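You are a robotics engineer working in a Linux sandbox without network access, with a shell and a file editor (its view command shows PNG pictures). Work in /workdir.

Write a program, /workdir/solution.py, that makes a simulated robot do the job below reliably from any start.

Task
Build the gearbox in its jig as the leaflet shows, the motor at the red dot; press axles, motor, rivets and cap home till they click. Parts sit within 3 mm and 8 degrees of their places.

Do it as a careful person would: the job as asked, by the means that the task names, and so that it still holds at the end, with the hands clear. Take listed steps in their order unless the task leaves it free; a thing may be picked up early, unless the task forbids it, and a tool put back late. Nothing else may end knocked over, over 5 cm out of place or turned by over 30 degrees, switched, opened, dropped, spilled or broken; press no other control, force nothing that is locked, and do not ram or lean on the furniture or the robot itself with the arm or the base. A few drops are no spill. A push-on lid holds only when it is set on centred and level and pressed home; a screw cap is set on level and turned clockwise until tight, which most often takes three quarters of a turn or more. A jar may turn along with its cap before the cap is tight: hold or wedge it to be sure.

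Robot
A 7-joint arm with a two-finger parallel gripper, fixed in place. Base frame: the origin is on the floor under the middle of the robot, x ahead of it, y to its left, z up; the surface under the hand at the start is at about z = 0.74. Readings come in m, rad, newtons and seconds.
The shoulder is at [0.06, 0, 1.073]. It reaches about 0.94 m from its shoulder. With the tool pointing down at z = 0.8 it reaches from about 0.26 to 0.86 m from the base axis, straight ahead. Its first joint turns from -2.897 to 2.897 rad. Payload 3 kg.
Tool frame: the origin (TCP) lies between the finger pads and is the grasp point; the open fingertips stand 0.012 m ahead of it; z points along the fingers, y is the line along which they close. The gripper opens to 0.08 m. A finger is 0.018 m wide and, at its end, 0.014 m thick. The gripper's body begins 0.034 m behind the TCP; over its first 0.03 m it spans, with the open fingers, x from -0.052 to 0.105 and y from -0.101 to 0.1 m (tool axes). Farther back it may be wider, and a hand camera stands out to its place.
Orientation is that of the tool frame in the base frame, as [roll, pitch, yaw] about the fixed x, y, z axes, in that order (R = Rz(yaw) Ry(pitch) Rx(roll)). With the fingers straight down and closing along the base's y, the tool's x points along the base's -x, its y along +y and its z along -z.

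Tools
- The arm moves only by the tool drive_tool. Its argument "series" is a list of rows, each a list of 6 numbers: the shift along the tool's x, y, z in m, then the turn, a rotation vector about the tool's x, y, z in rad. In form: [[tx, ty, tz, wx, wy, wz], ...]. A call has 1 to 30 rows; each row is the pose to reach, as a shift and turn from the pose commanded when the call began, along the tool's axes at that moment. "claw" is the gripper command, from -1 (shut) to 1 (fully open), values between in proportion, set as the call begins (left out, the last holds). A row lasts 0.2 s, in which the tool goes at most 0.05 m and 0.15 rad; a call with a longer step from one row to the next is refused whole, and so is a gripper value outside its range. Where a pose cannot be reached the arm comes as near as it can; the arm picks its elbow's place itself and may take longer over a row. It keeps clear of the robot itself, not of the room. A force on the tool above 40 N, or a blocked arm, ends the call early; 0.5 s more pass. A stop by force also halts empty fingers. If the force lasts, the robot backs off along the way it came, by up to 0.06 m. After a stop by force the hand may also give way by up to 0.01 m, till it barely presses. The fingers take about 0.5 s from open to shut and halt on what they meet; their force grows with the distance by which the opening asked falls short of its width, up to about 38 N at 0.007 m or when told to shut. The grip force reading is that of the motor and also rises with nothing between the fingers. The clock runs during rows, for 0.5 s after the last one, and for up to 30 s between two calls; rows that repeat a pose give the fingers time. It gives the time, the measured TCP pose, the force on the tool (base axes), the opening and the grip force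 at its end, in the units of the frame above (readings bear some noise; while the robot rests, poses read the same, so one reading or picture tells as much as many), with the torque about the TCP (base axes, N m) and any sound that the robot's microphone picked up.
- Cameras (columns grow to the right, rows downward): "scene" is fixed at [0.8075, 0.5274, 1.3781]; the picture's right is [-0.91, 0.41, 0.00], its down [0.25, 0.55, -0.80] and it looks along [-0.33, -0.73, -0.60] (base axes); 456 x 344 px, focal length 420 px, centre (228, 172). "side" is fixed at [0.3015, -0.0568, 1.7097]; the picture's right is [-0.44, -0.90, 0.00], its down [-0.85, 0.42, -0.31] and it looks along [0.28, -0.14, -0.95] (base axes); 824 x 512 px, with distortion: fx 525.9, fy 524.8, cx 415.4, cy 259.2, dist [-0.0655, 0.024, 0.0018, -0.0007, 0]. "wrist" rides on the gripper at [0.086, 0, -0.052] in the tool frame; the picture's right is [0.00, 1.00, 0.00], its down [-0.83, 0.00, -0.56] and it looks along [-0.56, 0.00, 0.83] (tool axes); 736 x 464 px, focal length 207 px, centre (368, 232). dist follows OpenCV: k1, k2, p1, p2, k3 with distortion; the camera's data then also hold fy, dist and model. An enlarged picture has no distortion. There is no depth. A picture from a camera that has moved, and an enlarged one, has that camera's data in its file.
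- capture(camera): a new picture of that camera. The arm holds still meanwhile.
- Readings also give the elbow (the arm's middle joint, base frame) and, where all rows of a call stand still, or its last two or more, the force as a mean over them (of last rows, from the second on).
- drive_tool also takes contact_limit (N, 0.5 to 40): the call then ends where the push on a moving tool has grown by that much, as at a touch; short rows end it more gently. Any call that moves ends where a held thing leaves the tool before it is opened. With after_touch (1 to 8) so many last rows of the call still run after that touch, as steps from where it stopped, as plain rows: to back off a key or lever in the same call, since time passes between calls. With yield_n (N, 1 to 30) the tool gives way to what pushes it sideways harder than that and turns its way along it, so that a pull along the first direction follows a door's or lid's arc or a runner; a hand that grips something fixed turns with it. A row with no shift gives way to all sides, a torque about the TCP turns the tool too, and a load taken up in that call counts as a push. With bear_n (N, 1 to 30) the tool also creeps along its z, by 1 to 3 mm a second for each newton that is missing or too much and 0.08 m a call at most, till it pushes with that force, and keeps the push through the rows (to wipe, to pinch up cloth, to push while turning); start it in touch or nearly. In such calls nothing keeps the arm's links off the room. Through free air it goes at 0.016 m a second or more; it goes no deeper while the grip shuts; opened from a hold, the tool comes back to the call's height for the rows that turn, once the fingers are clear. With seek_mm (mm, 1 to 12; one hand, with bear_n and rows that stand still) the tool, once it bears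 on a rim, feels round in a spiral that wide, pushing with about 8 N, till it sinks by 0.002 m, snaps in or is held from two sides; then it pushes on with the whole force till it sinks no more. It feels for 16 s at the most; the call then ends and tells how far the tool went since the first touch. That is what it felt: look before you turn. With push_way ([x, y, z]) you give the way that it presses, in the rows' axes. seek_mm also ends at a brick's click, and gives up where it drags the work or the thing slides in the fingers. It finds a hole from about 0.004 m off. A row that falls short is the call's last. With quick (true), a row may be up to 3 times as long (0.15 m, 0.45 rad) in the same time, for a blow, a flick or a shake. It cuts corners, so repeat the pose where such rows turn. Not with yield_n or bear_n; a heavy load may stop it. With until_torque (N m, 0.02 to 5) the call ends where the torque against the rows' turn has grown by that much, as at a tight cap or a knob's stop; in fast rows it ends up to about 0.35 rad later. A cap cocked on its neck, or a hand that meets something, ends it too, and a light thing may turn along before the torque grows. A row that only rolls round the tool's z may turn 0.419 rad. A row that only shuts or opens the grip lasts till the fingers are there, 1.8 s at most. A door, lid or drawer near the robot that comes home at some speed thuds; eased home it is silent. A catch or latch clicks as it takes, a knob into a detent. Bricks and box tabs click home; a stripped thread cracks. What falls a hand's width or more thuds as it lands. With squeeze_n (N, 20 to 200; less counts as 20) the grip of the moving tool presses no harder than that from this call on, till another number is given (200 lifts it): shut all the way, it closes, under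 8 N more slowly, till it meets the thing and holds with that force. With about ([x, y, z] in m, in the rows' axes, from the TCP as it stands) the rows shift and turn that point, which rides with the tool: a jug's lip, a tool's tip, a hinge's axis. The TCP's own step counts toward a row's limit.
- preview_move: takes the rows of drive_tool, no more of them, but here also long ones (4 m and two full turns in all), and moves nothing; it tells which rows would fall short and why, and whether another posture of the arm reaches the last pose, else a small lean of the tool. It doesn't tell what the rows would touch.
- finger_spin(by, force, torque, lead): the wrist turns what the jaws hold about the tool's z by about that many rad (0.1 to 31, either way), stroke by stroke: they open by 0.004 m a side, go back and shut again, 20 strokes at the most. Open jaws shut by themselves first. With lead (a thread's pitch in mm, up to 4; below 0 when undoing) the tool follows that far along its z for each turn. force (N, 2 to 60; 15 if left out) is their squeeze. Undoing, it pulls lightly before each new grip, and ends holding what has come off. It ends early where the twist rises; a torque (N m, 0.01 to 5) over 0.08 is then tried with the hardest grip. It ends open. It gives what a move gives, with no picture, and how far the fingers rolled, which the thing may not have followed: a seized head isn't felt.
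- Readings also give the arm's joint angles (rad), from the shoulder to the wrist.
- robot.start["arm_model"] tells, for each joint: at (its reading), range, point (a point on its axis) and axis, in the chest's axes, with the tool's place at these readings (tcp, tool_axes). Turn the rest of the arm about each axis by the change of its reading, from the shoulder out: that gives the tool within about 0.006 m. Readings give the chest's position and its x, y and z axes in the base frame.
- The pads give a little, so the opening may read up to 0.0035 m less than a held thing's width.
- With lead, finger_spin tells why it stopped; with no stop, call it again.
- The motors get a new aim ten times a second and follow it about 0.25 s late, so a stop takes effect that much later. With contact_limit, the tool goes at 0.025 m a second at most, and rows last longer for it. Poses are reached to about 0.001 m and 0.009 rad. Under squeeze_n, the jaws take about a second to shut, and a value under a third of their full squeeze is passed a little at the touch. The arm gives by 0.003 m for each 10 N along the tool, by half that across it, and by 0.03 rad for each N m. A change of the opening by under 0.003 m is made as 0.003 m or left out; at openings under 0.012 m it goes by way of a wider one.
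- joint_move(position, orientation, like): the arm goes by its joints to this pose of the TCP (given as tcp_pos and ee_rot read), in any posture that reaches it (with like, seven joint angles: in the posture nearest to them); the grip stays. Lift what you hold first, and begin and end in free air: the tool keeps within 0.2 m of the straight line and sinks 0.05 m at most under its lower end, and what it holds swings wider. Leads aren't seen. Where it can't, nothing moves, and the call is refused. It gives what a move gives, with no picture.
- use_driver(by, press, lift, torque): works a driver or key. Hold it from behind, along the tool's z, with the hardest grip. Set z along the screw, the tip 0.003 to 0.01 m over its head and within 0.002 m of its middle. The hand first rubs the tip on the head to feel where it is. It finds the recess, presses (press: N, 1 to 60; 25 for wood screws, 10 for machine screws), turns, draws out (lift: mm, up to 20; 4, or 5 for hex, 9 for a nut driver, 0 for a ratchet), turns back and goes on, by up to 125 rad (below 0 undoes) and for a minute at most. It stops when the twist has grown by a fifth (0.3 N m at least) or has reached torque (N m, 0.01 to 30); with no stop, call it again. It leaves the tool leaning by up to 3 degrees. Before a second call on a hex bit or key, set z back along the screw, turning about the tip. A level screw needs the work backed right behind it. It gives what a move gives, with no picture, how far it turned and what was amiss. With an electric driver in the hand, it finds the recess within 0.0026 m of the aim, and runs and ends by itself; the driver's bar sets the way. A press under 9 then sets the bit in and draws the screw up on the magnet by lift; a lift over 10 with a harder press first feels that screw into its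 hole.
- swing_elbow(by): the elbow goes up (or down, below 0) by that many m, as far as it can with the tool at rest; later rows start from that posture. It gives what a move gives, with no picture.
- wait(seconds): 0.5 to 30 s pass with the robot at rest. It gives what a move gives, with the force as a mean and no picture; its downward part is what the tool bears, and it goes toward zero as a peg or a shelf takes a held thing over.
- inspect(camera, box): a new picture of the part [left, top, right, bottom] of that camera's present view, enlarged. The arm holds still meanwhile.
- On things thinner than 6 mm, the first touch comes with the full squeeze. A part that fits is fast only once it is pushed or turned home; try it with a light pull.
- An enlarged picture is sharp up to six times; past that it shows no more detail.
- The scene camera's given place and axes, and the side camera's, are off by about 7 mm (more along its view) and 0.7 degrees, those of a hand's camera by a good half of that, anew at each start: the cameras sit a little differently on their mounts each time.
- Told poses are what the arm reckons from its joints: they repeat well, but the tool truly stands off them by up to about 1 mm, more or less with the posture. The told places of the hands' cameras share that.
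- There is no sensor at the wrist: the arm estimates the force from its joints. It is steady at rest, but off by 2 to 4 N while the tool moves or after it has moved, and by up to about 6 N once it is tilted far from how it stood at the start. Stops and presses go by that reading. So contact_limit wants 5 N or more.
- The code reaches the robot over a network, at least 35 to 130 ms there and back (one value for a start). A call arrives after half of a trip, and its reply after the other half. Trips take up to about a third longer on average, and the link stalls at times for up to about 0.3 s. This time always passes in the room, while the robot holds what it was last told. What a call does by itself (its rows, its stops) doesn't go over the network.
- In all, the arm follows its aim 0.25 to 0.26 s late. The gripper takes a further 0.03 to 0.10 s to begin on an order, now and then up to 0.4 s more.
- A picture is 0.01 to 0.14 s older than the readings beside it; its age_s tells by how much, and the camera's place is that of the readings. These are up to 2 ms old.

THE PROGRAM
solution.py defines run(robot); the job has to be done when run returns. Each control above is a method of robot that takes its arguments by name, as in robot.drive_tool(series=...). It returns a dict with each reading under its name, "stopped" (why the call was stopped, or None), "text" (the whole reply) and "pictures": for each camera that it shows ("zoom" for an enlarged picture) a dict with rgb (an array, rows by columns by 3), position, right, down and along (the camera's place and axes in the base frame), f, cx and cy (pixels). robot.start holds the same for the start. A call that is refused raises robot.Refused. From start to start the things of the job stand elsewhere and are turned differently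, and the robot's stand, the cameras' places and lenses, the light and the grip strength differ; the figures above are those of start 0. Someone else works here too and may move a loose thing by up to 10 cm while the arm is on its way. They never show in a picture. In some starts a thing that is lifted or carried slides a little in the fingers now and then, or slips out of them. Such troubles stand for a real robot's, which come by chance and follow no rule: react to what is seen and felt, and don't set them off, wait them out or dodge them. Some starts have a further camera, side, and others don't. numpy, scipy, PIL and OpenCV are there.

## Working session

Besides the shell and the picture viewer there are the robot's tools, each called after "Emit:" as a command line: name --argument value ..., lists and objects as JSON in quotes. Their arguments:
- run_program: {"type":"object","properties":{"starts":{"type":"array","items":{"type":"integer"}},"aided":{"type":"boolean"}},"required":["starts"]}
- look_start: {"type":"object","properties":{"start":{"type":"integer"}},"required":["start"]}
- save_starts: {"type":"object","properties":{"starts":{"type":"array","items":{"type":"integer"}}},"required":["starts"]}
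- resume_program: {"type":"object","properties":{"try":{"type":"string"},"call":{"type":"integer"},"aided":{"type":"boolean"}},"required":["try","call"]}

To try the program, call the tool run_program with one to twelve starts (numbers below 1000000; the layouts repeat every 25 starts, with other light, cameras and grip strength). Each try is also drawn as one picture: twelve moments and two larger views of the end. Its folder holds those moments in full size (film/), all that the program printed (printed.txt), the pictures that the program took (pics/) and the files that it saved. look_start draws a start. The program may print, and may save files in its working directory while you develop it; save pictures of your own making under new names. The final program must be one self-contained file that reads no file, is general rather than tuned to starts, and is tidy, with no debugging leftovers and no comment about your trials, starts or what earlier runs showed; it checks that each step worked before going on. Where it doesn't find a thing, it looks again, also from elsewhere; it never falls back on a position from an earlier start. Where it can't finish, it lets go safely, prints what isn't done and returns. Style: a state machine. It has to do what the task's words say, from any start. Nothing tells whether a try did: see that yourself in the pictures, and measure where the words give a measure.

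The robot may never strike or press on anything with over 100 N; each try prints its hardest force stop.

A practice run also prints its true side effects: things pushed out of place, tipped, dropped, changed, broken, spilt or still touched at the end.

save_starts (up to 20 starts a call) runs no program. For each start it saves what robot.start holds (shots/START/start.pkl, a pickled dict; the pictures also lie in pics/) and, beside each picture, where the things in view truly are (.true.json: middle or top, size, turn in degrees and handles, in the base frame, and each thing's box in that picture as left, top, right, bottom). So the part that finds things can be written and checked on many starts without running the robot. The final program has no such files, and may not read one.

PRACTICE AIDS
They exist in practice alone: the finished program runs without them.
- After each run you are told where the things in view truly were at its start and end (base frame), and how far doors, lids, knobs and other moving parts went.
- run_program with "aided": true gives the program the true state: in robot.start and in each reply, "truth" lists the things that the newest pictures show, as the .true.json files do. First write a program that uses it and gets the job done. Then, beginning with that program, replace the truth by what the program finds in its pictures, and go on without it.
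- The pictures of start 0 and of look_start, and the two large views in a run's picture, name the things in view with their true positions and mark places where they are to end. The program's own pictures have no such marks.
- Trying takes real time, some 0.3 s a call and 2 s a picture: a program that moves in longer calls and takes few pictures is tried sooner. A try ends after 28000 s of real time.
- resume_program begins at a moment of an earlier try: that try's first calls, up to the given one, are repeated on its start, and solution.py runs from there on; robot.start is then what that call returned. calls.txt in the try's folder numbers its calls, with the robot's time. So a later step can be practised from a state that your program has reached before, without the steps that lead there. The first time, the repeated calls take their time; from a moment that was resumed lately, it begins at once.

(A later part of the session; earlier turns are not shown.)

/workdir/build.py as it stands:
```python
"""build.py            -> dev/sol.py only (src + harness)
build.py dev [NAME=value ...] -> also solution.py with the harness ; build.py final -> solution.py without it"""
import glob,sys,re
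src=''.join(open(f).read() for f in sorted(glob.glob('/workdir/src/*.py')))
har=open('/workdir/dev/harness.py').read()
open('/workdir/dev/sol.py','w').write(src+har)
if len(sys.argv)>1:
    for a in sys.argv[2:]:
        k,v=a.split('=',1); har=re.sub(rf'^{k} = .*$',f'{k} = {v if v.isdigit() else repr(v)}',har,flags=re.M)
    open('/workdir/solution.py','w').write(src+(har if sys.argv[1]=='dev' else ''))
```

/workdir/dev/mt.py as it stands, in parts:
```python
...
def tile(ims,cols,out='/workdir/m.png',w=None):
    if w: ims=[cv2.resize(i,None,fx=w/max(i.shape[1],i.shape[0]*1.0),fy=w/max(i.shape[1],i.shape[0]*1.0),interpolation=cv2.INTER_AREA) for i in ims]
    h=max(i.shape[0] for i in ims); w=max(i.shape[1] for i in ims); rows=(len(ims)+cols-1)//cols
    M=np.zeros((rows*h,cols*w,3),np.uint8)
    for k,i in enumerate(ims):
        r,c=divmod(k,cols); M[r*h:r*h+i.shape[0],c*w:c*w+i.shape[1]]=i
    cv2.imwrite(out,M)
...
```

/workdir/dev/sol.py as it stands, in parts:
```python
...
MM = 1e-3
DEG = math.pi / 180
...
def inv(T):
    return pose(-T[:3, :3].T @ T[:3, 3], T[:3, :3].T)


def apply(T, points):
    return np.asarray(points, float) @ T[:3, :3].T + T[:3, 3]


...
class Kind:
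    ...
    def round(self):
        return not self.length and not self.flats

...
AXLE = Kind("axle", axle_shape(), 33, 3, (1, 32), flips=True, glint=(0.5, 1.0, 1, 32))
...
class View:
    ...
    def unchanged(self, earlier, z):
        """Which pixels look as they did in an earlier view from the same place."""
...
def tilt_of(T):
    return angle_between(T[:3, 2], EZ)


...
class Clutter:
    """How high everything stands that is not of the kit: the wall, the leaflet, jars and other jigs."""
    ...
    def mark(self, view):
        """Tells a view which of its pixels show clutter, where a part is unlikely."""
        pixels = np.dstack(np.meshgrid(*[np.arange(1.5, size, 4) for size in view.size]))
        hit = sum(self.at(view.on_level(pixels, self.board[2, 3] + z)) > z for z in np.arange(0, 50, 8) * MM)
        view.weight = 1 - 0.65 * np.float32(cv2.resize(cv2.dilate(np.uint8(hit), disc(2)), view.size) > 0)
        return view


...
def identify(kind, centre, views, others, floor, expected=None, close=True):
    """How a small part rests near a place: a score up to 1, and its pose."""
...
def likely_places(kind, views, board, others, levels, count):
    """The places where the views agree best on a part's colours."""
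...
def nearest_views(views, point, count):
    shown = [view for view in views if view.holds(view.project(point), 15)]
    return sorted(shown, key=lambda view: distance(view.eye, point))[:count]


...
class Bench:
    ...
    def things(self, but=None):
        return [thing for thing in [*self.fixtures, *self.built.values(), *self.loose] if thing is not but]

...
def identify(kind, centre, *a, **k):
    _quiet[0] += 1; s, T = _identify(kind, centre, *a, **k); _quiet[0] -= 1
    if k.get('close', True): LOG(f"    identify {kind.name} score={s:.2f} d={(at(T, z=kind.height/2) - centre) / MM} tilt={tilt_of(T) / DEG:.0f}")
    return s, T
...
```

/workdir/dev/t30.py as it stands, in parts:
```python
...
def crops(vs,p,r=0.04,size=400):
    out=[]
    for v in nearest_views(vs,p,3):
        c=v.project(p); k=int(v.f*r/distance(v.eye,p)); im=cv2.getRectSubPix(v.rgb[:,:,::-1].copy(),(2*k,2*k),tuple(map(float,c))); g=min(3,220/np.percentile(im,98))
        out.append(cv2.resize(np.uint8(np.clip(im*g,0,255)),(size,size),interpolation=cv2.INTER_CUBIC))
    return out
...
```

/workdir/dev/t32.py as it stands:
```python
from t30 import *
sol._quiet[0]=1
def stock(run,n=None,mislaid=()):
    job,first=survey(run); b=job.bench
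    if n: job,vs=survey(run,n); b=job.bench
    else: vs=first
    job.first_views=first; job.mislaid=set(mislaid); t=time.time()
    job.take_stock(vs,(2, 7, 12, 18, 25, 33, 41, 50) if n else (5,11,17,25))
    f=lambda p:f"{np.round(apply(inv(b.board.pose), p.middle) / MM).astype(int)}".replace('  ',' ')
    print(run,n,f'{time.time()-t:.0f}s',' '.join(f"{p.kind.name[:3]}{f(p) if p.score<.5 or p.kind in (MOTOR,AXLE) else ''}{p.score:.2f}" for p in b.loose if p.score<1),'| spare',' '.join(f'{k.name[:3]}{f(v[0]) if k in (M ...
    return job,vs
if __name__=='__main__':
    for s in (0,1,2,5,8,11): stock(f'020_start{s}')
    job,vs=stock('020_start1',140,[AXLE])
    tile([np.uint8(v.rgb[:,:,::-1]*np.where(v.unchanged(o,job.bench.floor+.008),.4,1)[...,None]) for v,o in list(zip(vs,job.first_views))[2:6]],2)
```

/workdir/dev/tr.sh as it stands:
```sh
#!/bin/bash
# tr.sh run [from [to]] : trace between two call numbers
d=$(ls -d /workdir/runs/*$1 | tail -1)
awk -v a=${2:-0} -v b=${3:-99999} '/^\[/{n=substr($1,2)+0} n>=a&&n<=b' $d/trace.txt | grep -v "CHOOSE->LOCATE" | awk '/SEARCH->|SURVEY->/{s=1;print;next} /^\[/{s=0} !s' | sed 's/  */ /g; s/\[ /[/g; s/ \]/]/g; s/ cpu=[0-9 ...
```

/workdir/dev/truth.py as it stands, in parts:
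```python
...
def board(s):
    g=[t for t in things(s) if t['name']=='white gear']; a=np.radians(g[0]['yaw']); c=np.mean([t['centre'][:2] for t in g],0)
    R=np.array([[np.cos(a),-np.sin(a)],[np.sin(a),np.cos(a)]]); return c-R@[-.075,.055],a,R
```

```bash
cd /workdir && sed -n 1,143p src/d_view.py; cat dev/x9.py dev/t30.py; ls -d runs/032*; sed -n 1,66p src/h_find.py | grep -n "def " 
```

```text
# ---------------------------------------------------------------- pictures and model fitting

# The usual ln(red / green), ln(blue / green) and brightness of each colour, then how widely each varies.
COLOURS = (
    ("mat", -0.83, -0.10, 65, 0.22, 0.13, 0.55),
    ("mat", -0.42, -0.10, 75, 0.13, 0.08, 0.40),
    ("beige", 0.11, -0.26, 130, 0.07, 0.08, 0.42),
    ("beige", 0.15, -0.32, 55, 0.08, 0.09, 0.35),
    ("pale", 0.02, -0.08, 160, 0.07, 0.07, 0.40),
    ("dark", 0.0, -0.03, 38, 0.15, 0.11, 0.42),
    ("sky", -0.27, 0.11, 144, 0.08, 0.07, 0.35),
    ("orange", 0.73, -1.15, 170, 0.17, 0.35, 0.50),
    ("red", 1.15, -0.10, 150, 0.35, 0.17, 0.50),
    ("yellow", 0.18, -1.35, 165, 0.09, 0.35, 0.45),
    ("brass", 0.25, -0.75, 140, 0.08, 0.20, 0.50),
    ("blue", -0.55, 0.59, 130, 0.20, 0.18, 0.50),
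    ("green", -0.88, -0.68, 95, 0.25, 0.16, 0.45))
BOARD_RGB = (160, 144, 113)


def chroma(rgb):
    """Logarithms of red and of blue over green, and the brightness."""
    logs = np.log(rgb.astype(np.float32) + 4)
    return logs[..., 0] - logs[..., 1], logs[..., 2] - logs[..., 1], rgb.max(-1)


def fill_hull(image, pixels, value=1):
    outline = cv2.convexHull(np.round(np.clip(pixels, -1e4, 1e4) * 16).astype(np.int32))
    cv2.fillConvexPoly(image, outline, value, shift=4)


def disc(radius):
    return cv2.getStructuringElement(cv2.MORPH_ELLIPSE, (2 * round(radius) + 1,) * 2)


class View:
    """One picture with the camera that took it."""

    def __init__(self, picture):
        self.rgb = picture["rgb"]
        self.size = self.rgb.shape[1::-1]
        self.f = picture["f"]
        self.centre = np.array([picture["cx"], picture["cy"]]) - 0.5
        axes = np.column_stack([picture["right"], picture["down"], picture["along"]])
        self.told = pose(picture["position"], Rotation.from_matrix(axes).as_matrix())
        self.pose = self.told
        self.hand = []
        self.gains = np.ones(3, np.float32)
        self.weight = np.float32(1)     # how much each pixel counts in the search for parts

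    @cached_property
    def light(self):
        return cv2.GaussianBlur((self.rgb.astype(np.float32) / 255) ** 2.2, (0, 0), 0.7)

    @cached_property
    def labels(self):
        red, blue, bright = chroma(cv2.GaussianBlur(self.rgb.astype(np.float32), (0, 0), 0.9) * self.gains)
        level = np.log(bright + 1)
        return np.argmin([((red - r) / dr) ** 2 + ((blue - b) / db) ** 2 + ((level - math.log(v)) / dv) ** 2
                          + 2 * math.log(dr * db * dv) for _, r, b, v, dr, db, dv in COLOURS], 0).astype(np.uint8)

    def mask(self, *colours):
        return np.array([row[0] in colours for row in COLOURS], np.float32)[self.labels]

    def covered(self, blocks, grow=1, counted=itertools.repeat(True)):
        """Which pixels some convex blocks cover; one that is not counted hides those before it in the list."""
        image = np.zeros(self.size[::-1], np.uint8)
        for block, value in zip(blocks, counted):
            if ((block - self.eye) @ self.pose[:3, 2]).min() > 5 * MM:
                fill_hull(image, self.project(block), int(value))
        return cv2.dilate(image, disc(grow)) > 0

    @property
    def eye(self):
        return self.pose[:3, 3]

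    def pixels(self, in_camera):
        return self.f * in_camera[..., :2] / np.maximum(in_camera[..., 2:], 1e-4) + self.centre

    def project(self, points):
        return self.pixels(apply(inv(self.pose), points))

    def rays(self, pixels):
        flat = (np.asarray(pixels, float) - self.centre) / self.f
        return np.concatenate([flat, np.ones_like(flat[..., :1])], -1) @ self.pose[:3, :3].T

    def on_level(self, pixels, z):
        rays = self.rays(pixels)
        return self.eye + rays * ((z - self.eye[2]) / np.minimum(rays[..., 2:], -1e-3))

    def holds(self, pixels, margin=2):
        return ((pixels > margin) & (pixels < np.array(self.size) - 1 - margin)).all(-1)

    def unchanged(self, earlier, z):
        """Which pixels look as they did in an earlier view from the same place."""
        pixels = np.dstack(np.meshgrid(*map(np.arange, self.size)))
        then = sample(earlier.light, earlier.project(self.on_level(pixels, z)))
        then *= np.median(self.light[::4, ::4] / (then[::4, ::4] + 1e-4), axis=(0, 1))
        least, most = cv2.erode(then, disc(2)) / 1.25 - 0.004, cv2.dilate(then, disc(2)) * 1.25 + 0.004
        return cv2.erode(np.uint8(((self.light > least) & (self.light < most)).all(-1)), disc(1)) > 0


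def sample(image, pixels):
    pixels = np.ascontiguousarray(pixels, np.float32)
    return cv2.remap(image, pixels[..., 0], pixels[..., 1], cv2.INTER_LINEAR, borderMode=cv2.BORDER_REPLICATE)


def seen_edges(view, shape, T, others=(), camera=None, hand=True):
    """The edge points of a shape at T that a view shows, with their pixels and their normals there."""
    camera = view.pose if camera is None else camera
    eye = apply(inv(T), camera[:3, 3])
    points, tangents = shape.edges(eye)
    to_camera = inv(camera) @ T
    pixels = view.pixels(apply(to_camera, points))
    keep = view.holds(pixels, 4) & ~shape.hides(points, eye)
    for other, place in itertools.chain(view.hand if hand else (), others):
        relative = inv(place) @ T
        keep[keep] = ~other.hides(apply(relative, points[keep]), apply(relative, eye), 0.2 * MM)
    points, pixels = points[keep], pixels[keep]
    along = view.pixels(apply(to_camera, points + 1e-4 * tangents[keep])) - pixels
    length = np.linalg.norm(along, axis=1)
    keep = length > 0.25 * 1e-4 * view.f / np.linalg.norm(eye - points, axis=1)
    return points[keep], pixels[keep], (along / length[:, None])[keep][:, ::-1] * (1, -1)


def edge_peaks(view, pixels, normals, reach, count=4):
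    """The strongest edges along each normal: their offsets in pixels, and their strengths from 0 to 1."""
    step = max(0.5, reach / 24)
    offsets = np.arange(-math.ceil(reach / step) - 2, math.ceil(reach / step) + 3) * step
    line = pixels[:, None] + offsets[None, :, None] * normals[:, None]
    across = (normals[:, ::-1] * (1, -1))[:, None]
    colour = sum(sample(view.light, line + side * across) for side in (-2, -1, 0, 1, 2)) / 5
    colour = cv2.GaussianBlur(colour, (5, 1), 0.9)
    change = np.linalg.norm(colour[:, 2:] - colour[:, :-2], axis=2) / min(step, 1.0)
    level = colour[:, 1:-1].mean(2) + 1e-4
    relative = change / (2.2 * (level + 0.08 * level ** 0.55))
    left, middle, right = change[:, :-2], change[:, 1:-1], change[:, 2:]
    height = np.where((middle >= left) & (middle > right), relative[:, 1:-1], 0)
    best = np.argsort(-height, axis=1)[:, :count]
    left, middle, right, height = (np.take_along_axis(a, best, 1) for a in (left, middle, right, height))
    shift = 0.5 * (left - right) / np.minimum(left - 2 * middle + right, -1e-6)
    floor = 0.035 + 1.5 * np.percentile(relative, 25)
    strength = height ** 3 / (height ** 3 + floor ** 3) * (0.7 + 0.3 * height / (height.max(1, keepdims=True) + 1e-6))
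def scatter(job, arm, robot, kind, places, stop):
    b = job.bench; os.makedirs('snaps', exist_ok=True)
    for place, tilt in places:
        job.part = min((p for p in b.loose if p.kind is kind), key=lambda p: p.middle[0]); job.aside = False; job.tries.clear(); job.raked = None
        job.step = next(s for s in STEPS if s.kind is kind and s not in b.built)
        state = State.LOCATE
        while state is not State.CARRY: state = job.enter(state)
        job.travel(pose(place, tool_axes(b.joints.bearing(place) + 2.0) @ rot(EY * tilt * DEG)))
        arm.grip(0.04); job.dropped()
    job.tries.clear(); state = State.SEARCH; job.step = None; job.begin_step(next(s for s in STEPS if s not in b.built))
    while state is not State.DONE:
        state = traced(job, state, robot)
        if len(b.built) >= stop and state is State.CHOOSE: state = State.FINISH
    print('built', len(b.built))
def experiment(job, arm, robot):
    b = job.bench; B = b.board.pose
    scatter(job, arm, robot, AXLE, [(at(B, -100, -200, 70), 25), (at(B, 0, 5, 75), 25), (at(b.jig.pose, 5, 12, 75), 20), (at(b.loose_plate().pose, 0, 0, 60), 25)], 5)
from dims import *
def survey(run,n=None):
    "job and views of the first survey, or of the search at call n"
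    job,st,robot=at_call(run,n or 30,'SEARCH' if n else 'CHOOSE') if n else at_call(run,min(int(os.path.basename(f)[:4]) for f in glob.glob(folder(run)+'/snaps/*CHOOSE.pkl')),'CHOOSE')
    ks=pics_after(robot,n or 0,9); return job,[view_at(job,robot,k) for k in ks]
def crops(vs,p,r=0.04,size=400):
    out=[]
    for v in nearest_views(vs,p,3):
        c=v.project(p); k=int(v.f*r/distance(v.eye,p)); im=cv2.getRectSubPix(v.rgb[:,:,::-1].copy(),(2*k,2*k),tuple(map(float,c))); g=min(3,220/np.percentile(im,98))
        out.append(cv2.resize(np.uint8(np.clip(im*g,0,255)),(size,size),interpolation=cv2.INTER_CUBIC))
    return out
if __name__=='__main__':
    job,vs=survey('020_start8'); ims=crops(vs,np.array([.631,.013,.756]))
    job,vs=survey('020_start8',215); ims+=crops(vs,np.array([.631,.013,.756]))
    os.system('python an.py 020_start1 | tail -3 | cut -c1-700; grep "SEARCH->" ../runs/020_start1/trace.txt | cut -c1-20')
    n=int(re.findall(r'\[(\d+)\] SEARCH->',open(folder('020_start1')+'/trace.txt').read())[0])
    job,vs=survey('020_start1',n); ims+=crops(vs,np.array([.627,.38,.758])); print(apply(inv(job.bench.board.pose),np.array([.627,.38,.758]))*1000, apply(inv(job.bench.jig.pose),np.array([.627,.38,.758]))*1000)
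    tile(ims,3)
runs/032_start19
9:def grid(T, xs, ys, cell, z=0.0):
15:def shares(views, masks, points):
25:def best_rectangle(inside, around, halves, cell, step):
39:def spot_board(views, frame, xs, ys, cell, step):
51:def spot_slab(kind, views, board, others):
```

```bash
cd /workdir && python build.py >/dev/null; cd dev; cat > t69.py <<'E'
from t32 import *
np.set_printoptions(legacy='1.25',precision=1,suppress=True,linewidth=200)
job,vs=stock('034_start1',130,[AXLE]); b=job.bench; B=b.board.pose
true=np.array([0.636,0.374,0.755]); print(apply(inv(B),true)/MM)
b.loose=[p for p in b.loose if p.kind is not AXLE]
b.clutter=Clutter(vs,B,b.things(),26)
for v,o in zip(vs,job.first_views): b.clutter.mark(v).weight*=1-0.75*v.unchanged(o,b.floor+8*MM)
for p in likely_places(AXLE,vs,B,b.things(),(2, 7, 12, 18, 25, 33, 41, 50),10):
    s,T=identify(AXLE,p,nearest_views(vs,p,3),b.things(),b.floor,close=False); print(apply(inv(B),p)/MM,round(s,2),round(tilt_of(T)/DEG))
s,T=identify(AXLE,true,nearest_views(vs,true,3),b.things(),b.floor,close=False); print('true',s,tilt_of(T)/DEG)
ims=crops(vs,true)
pal=np.uint8([(0,120,0),(0,160,0),(100,160,200),(50,80,100),(255,255,255),(0,0,0),(255,150,0),(0,120,255),(0,0,255),(0,255,255),(0,200,200),(255,0,0),(0,255,0)])
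import copy
ws=[]
for v in vs:
    w=copy.copy(v); w.rgb=np.uint8(pal[v.labels][:,:,::-1]*np.clip(v.weight+0.2,0,1)[...,None]); ws.append(w)
tile(ims+crops(ws,true),3)
E
python t69.py
```

```text
034_start1 130 5s out0.91 whi0.76 whi0.74 whi0.69 rol0.99 cap0.99 red0.99 blu0.90 mot[-211  38  7]0.73 riv0.60 riv0.56 riv0.53 axl[-247 -125  22]0.52 | spare axl[-314 -126  22]0.27
[-42.  -56.3  15.7]
[-333.5 -118.    41. ] 0.29 0
[-297.5 -125.5   25. ] 0.28 90
[-42.5 -55.   12. ] 0.12 90
[-338.  -82.   41.] 0.22 0
[-234.5  -89.5    2. ] 0.24 90
[-236.  -119.5   12. ] 0.52 90Traceback (most recent call last):
  File "/workdir/dev/t69.py", line 9, in <module>
    s,T=identify(AXLE,p,nearest_views(vs,p,3),b.things(),b.floor,close=False); print(apply(inv(B),p)/MM,round(s,2),round(tilt_of(T)/DEG))
        ~~~~~~~~^^^^^^^^^^^^^^^^^^^^^^^^^^^^^^^^^^^^^^^^^^^^^^^^^^^^^^^^^^^^^
  File "/workdir/dev/sol.py", line 2517, in identify
    _quiet[0] += 1; s, T = _identify(kind, centre, *a, **k); _quiet[0] -= 1
                           ~~~~~~~~~^^^^^^^^^^^^^^^^^^^^^^^
  File "/workdir/dev/sol.py", line 1452, in identify
    steps = np.arange(-reach, reach, patches[0].cell * 1.5)
                                     ~~~~~~~^^^
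IndexError: list index out of range
```

View /workdir/m.png

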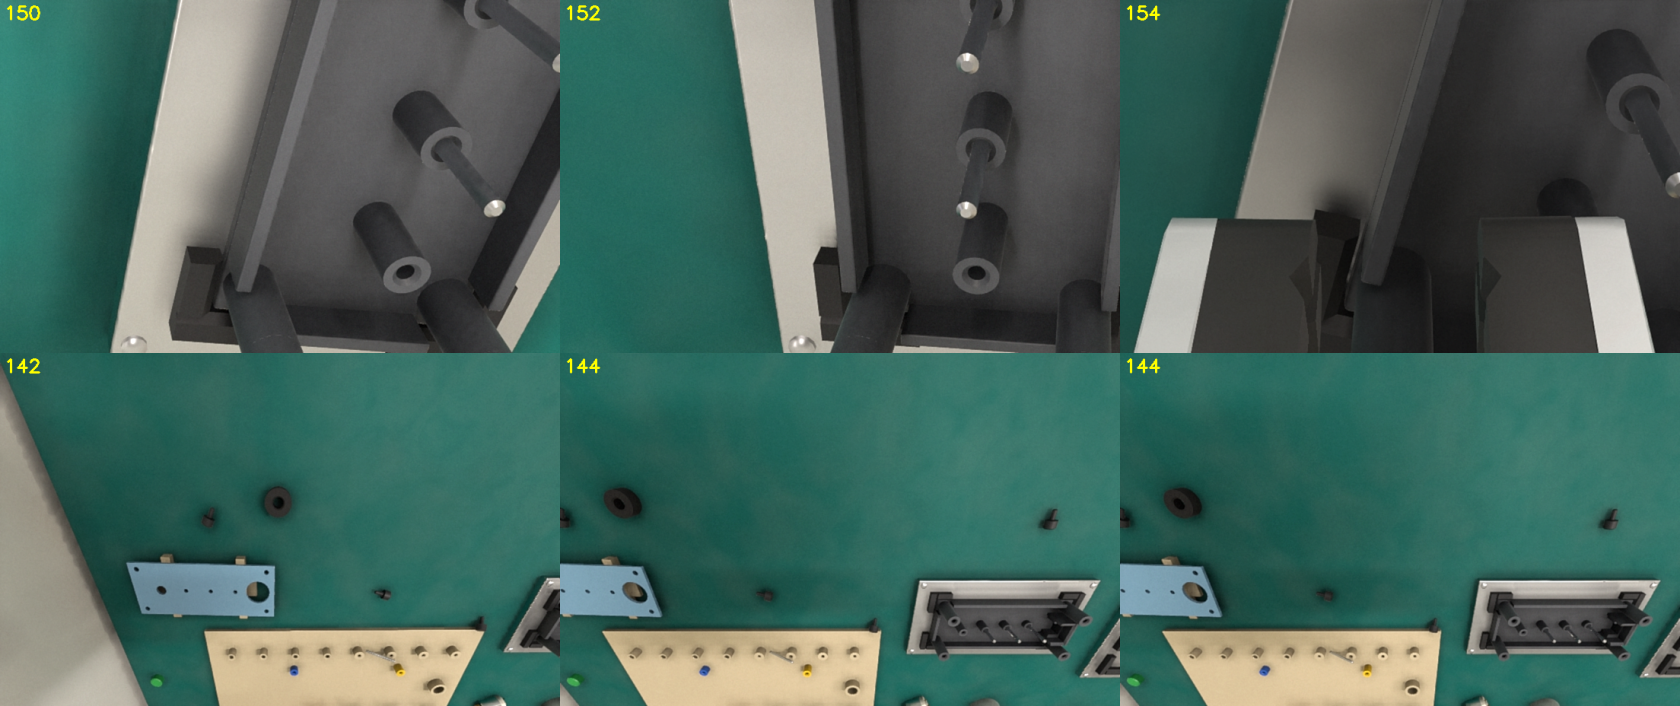

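```bash
cd /workdir/dev; sed -i 's/^    s,T=identify(AXLE,p,/    if not nearest_views(vs,p,3): continue\n    s,T=identify(AXLE,p,/' t69.py; python t69.py
```

```text
034_start1 130 5s out0.91 whi0.76 whi0.74 whi0.69 rol0.99 cap0.99 red0.99 blu0.90 mot[-211  38  7]0.73 riv0.60 riv0.56 riv0.53 axl[-247 -125  22]0.52 | spare axl[-314 -126  22]0.27
[-42.  -56.3  15.7]
[-333.5 -118.    41. ] 0.29 0
[-297.5 -125.5   25. ] 0.28 90
[-42.5 -55.   12. ] 0.12 90
[-338.  -82.   41.] 0.22 0
[-234.5  -89.5    2. ] 0.24 90
[-236.  -119.5   12. ] 0.52 90
[-216.5 -112.    33. ] 0.25 0
[-279.5 -119.5   12. ] 0.48 90
true 0.1094015222042799 90.0
```

View /workdir/m.png

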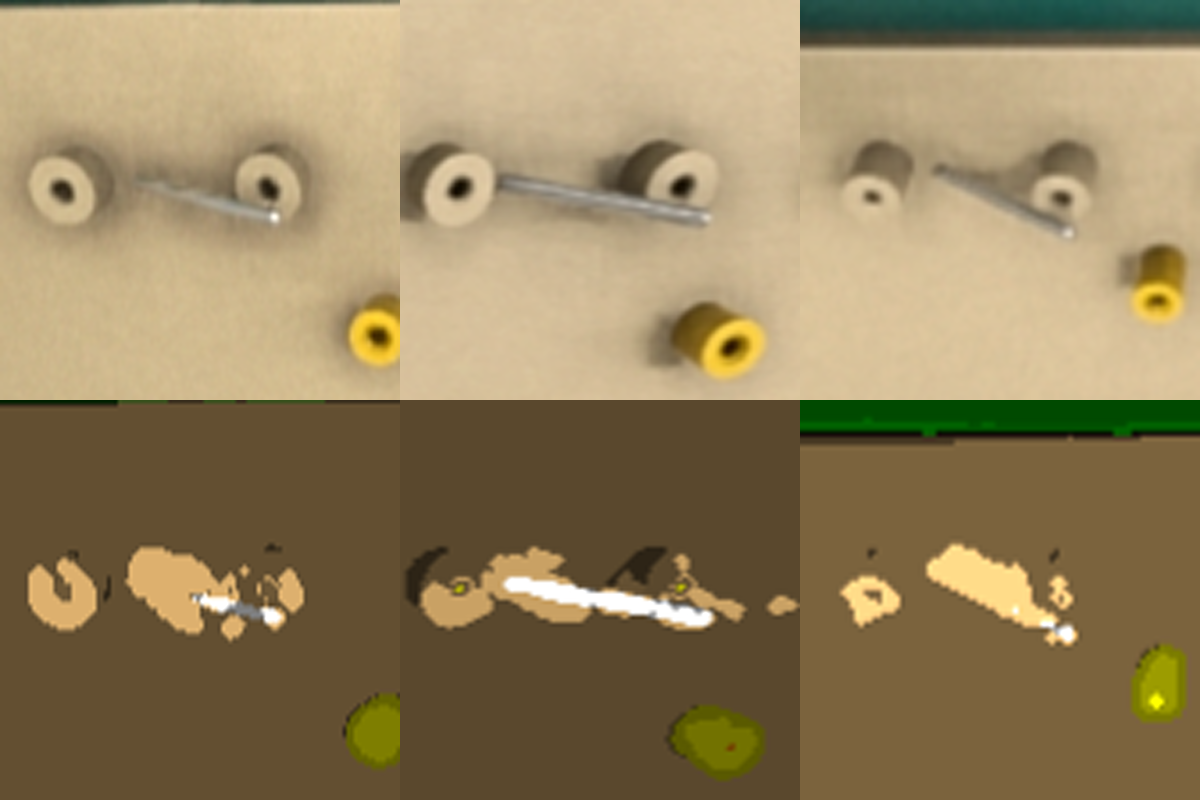

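```bash
cd /workdir && W=190 dev/tr.sh 034_start23 340 440 | grep -v "^ fit\|^ hand\|^ reg" | head -60; for s in 15 0; do W=170 dev/tr.sh 034_start$s 560 700 | tail -9| head -7; done; python dev/an.py 034_start23 | grep -i "cap" | cut -c1-900
```

```text
[340] CHECK->CHOOSE yellow sleeve b=[-280.92 -100.34 35.46] t0 seat[0. 0. 0.] t=601
[342] LOCATE->PLAN blue sleeve b=[190.4 35.84 4.57] t0 t=610
 identify blue sleeve score=0.87 d=[-0.06 0.32 0.42] tilt=0
[346] PLAN->PICK blue sleeve b=[190.4 35.84 4.57] t0 goal=seat cost=0.4 w=9.6 rough=False tilt 4->4 lift=5.0 mid=[0.93 -0. 9.36] t=610
[346] PICK->CARRY blue sleeve b=[190.4 35.84 4.57] t0 gap=8.5 t=620
[352] CARRY->ALIGN blue sleeve b=[190.4 35.84 4.57] t0 t=626
[353] ALIGN->CARRY blue sleeve b=[-257.62 -102.84 61.07] t34 seat[2.6 23.59 34.34] t=626
[355] CARRY->ALIGN blue sleeve b=[-257.62 -102.84 61.07] t34 seat[2.6 23.59 34.34] t=638
[357] ALIGN->CARRY blue sleeve b=[-255.48 -102.05 61.02] t34 seat[2.25 23.54 34.46] t=638
[359] CARRY->ALIGN blue sleeve b=[-255.48 -102.05 61.02] t34 seat[2.25 23.54 34.46] t=648
[361] ALIGN->INSERT blue sleeve b=[-256.08 -101.38 59.72] t0 seat[1.35 22.24 0.17] t=650
[364] INSERT->RELEASE blue sleeve b=[-256.08 -101.38 59.72] t0 seat[1.35 22.24 0.17] t=652
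[365] RELEASE->CHECK blue sleeve b=[-256.75 -101.64 42.19] t0 seat[1.32 4.72 0.15] t=655
[367] CHECK->CHOOSE blue sleeve b=[-256.92 -100.33 37.48] t0 seat[0. 0. 0.] t=655
[369] LOCATE->PLAN cap b=[179.11 140.67 5.08] t0 t=666
 identify cap score=0.81 d=[-0.79 0.02 0.33] tilt=0
[373] PLAN->PICK plate b=[42.27 -190.48 11.19] t0 goal=rake cost=8.2 w=54.0 rough=False tilt 45->3 lift=47.0 mid=[30.41 0. 43.22] t=666
[373] PICK->CARRY plate b=[42.27 -190.48 11.19] t0 gap=53.0 t=699
[379] CARRY->ALIGN plate b=[42.27 -190.48 11.19] t0 t=704
[380] ALIGN->INSERT plate b=[162.81 117.36 84.62] t42 t=707
[383] INSERT->RAKE plate b=[162.81 117.36 84.62] t42 t=708
[384] RAKE->CARRY plate b=[162.81 117.36 84.62] t42 t=716
[387] CARRY->INSERT plate b=[162.81 117.36 84.62] t42 t=721
[388] INSERT->RELEASE plate b=[162.81 117.36 84.62] t42 t=724
[389] RELEASE->LOCATE cap b=[168.26 110.88 5.07] t0 t=726
[391] LOCATE->PLAN cap b=[162.41 99.54 4.66] t0 t=738
 identify cap score=0.88 d=[-11.34 5.85 -0.4] tilt=0
[396] PLAN->CHOOSE cap b=[162.41 99.54 4.66] t0 t=738
[396] LOCATE->PLAN cap b=[162.39 99.52 4.64] t0 t=767
 identify cap score=0.87 d=[-0.03 0.02 -0.02] tilt=0
[400] PLAN->CHOOSE cap b=[162.39 99.52 4.64] t0 t=767
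[400] LOCATE->PLAN cap b=[162.65 99.49 4.59] t0 t=796
 identify cap score=0.85 d=[-0.03 -0.26 -0.4] tilt=0
[404] PLAN->CHOOSE cap b=[162.65 99.49 4.59] t0 t=796
[404] LOCATE->PLAN plate b=[42.65 -189.89 10.63] t0 t=829
[408] PLAN->PICK plate b=[42.65 -189.89 10.63] t0 goal=seat cost=0.3 w=54.0 rough=False tilt 4->4 lift=0.0 mid=[0.23 0. 7.07] t=829
[408] PICK->CARRY plate b=[42.65 -189.89 10.63] t0 gap=53.5 t=842
[414] CARRY->ALIGN plate b=[42.65 -189.89 10.63] t0 t=846
[415] ALIGN->CARRY plate b=[-274.91 -99.3 74.54] t21 seat[1.04 31.07 21.28] t=846
[417] CARRY->ALIGN plate b=[-274.91 -99.3 74.54] t21 seat[1.04 31.07 21.28] t=849
[418] ALIGN->INSERT plate b=[-275.77 -101.38 73.64] t0 seat[1.33 30.18 0.49] t=851
[421] INSERT->RELEASE plate b=[-275.77 -101.38 73.64] t0 seat[1.33 30.18 0.49] t=859
 #422 ['contact_limit=7'] row 20: the force on the tool p=[621. 152. 793.9] F=[-2. -2. 4.] 
[425] RELEASE->CHECK plate b=[-275.16 -100.65 43.23] t0 seat[0.39 -0.24 0.02] t=862
[427] CHECK->CHOOSE plate b=[-274.93 -100.34 43.47] t0 seat[0. 0. 0.] t=862
[429] LOCATE->PLAN rivet b=[-36.04 -83.86 11.01] t90 t=870
 identify rivet score=0.79 d=[-0.39 -0.06 0.15] tilt=90
[433] PLAN->PICK rivet b=[-36.04 -83.86 11.01] t90 goal=holder cost=8.9 w=9.5 rough=False tilt 48->42 lift=2.0 mid=[-0.8 0. 14.91] t=870
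[433] PICK->CARRY rivet b=[-36.04 -83.86 11.01] t90 gap=8.5 t=882
[439] CARRY->ALIGN rivet b=[-36.04 -83.86 11.01] t90 t=888
[440] ALIGN->INSERT rivet b=[53.73 -57.84 36.15] t0 t=890
[667] INSERT->PRESS cap b=[-232.61 -100.16 78.02] t0 seat[0.53 16.13 0.18] t=1197
[668] PRESS->RELEASE cap b=[-232.61 -100.16 78.02] t0 seat[0.53 16.13 0.18] t=1199
 #669 [] snap p=[470.7 549.5 809.9] F=[-2. 0. 9.] 
[670] RELEASE->CHECK cap b=[-233.3 -99.91 61.93] t0 seat[0.45 0.04 0.03] t=1202
[672] CHECK->CHOOSE cap b=[-233.11 -100.31 61.89] t0 seat[0. 0. 0.] t=1202
 register met=0.78 d=[0.12 -0.15 -0.41] r=0.01
 fit cap met=0.89 d=[-0.01 0.01 0.4] r=[-0.17 0.03 0.]
[597] INSERT->PRESS cap b=[-236.94 -83.63 77.16] t0 seat[0.53 15.81 0.18] t=1059
[598] PRESS->RELEASE cap b=[-236.94 -83.63 77.16] t0 seat[0.53 15.81 0.18] t=1061
 #599 [] snap p=[622.6 5.1 810.] F=[-2. -1. 10.] 
[600] RELEASE->CHECK cap b=[-236.89 -82.36 62.11] t0 seat[0.74 0.76 0.09] t=1064
[602] CHECK->CHOOSE cap b=[-236.96 -83.1 61.35] t0 seat[0. 0. 0.] t=1064
 register met=0.70 d=[-0.24 -0.3 -0.67] r=-0.10
 fit cap met=0.84 d=[-0.01 -0.01 0.17] r=[-0.03 0.12 0.]
369 cap: L369(.81 t0) rake8.2,45/3 L391(.88 t0) noplan L396(.87 t0) noplan L400(.85 t0) noplan 
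664 cap: L664(.82 t0) noplan L668(.80 t0) noplan L672(.85 t0) noplan L676(.86 t0) noplan L680( t0)>SEARCH SEARCH680 L701(.79 t180) noplan L705(.87 t0) noplan L709(.86 t0) noplan L713(.86 t0) noplan L717( t0)>CHOOSE L717(.84 t0) noplan L721(.85 t0) noplan L725(.86 t0) noplan L729(.80 t0) noplan L733( t0)>SEARCH SEARCH733 L751(.83 t0) noplan L755(.84 t0) noplan L759(.77 t0) noplan L763(.83 t0) noplan L767( t0)>CHOOSE L767(.79 t0) noplan L771(.85 t0) noplan L775(.79 t0) noplan L779(.84 t0) noplan L783( t0)>FINISH
```

```bash
cd /workdir && ls && wc -l src/*
```

```text
build.py
dev
m.png
m1.png
m2.png
mont.py
pics
runs
shots
solution.py
src
start0
summ.py
   106 src/a_head.py
   147 src/b_shape.py
   176 src/c_models.py
   206 src/d_view.py
   211 src/e_arm.py
   273 src/f_plan.py
   104 src/g_eyes.py
   307 src/h_find.py
   302 src/i_bench.py
   612 src/j_job.py
  2444 total
```

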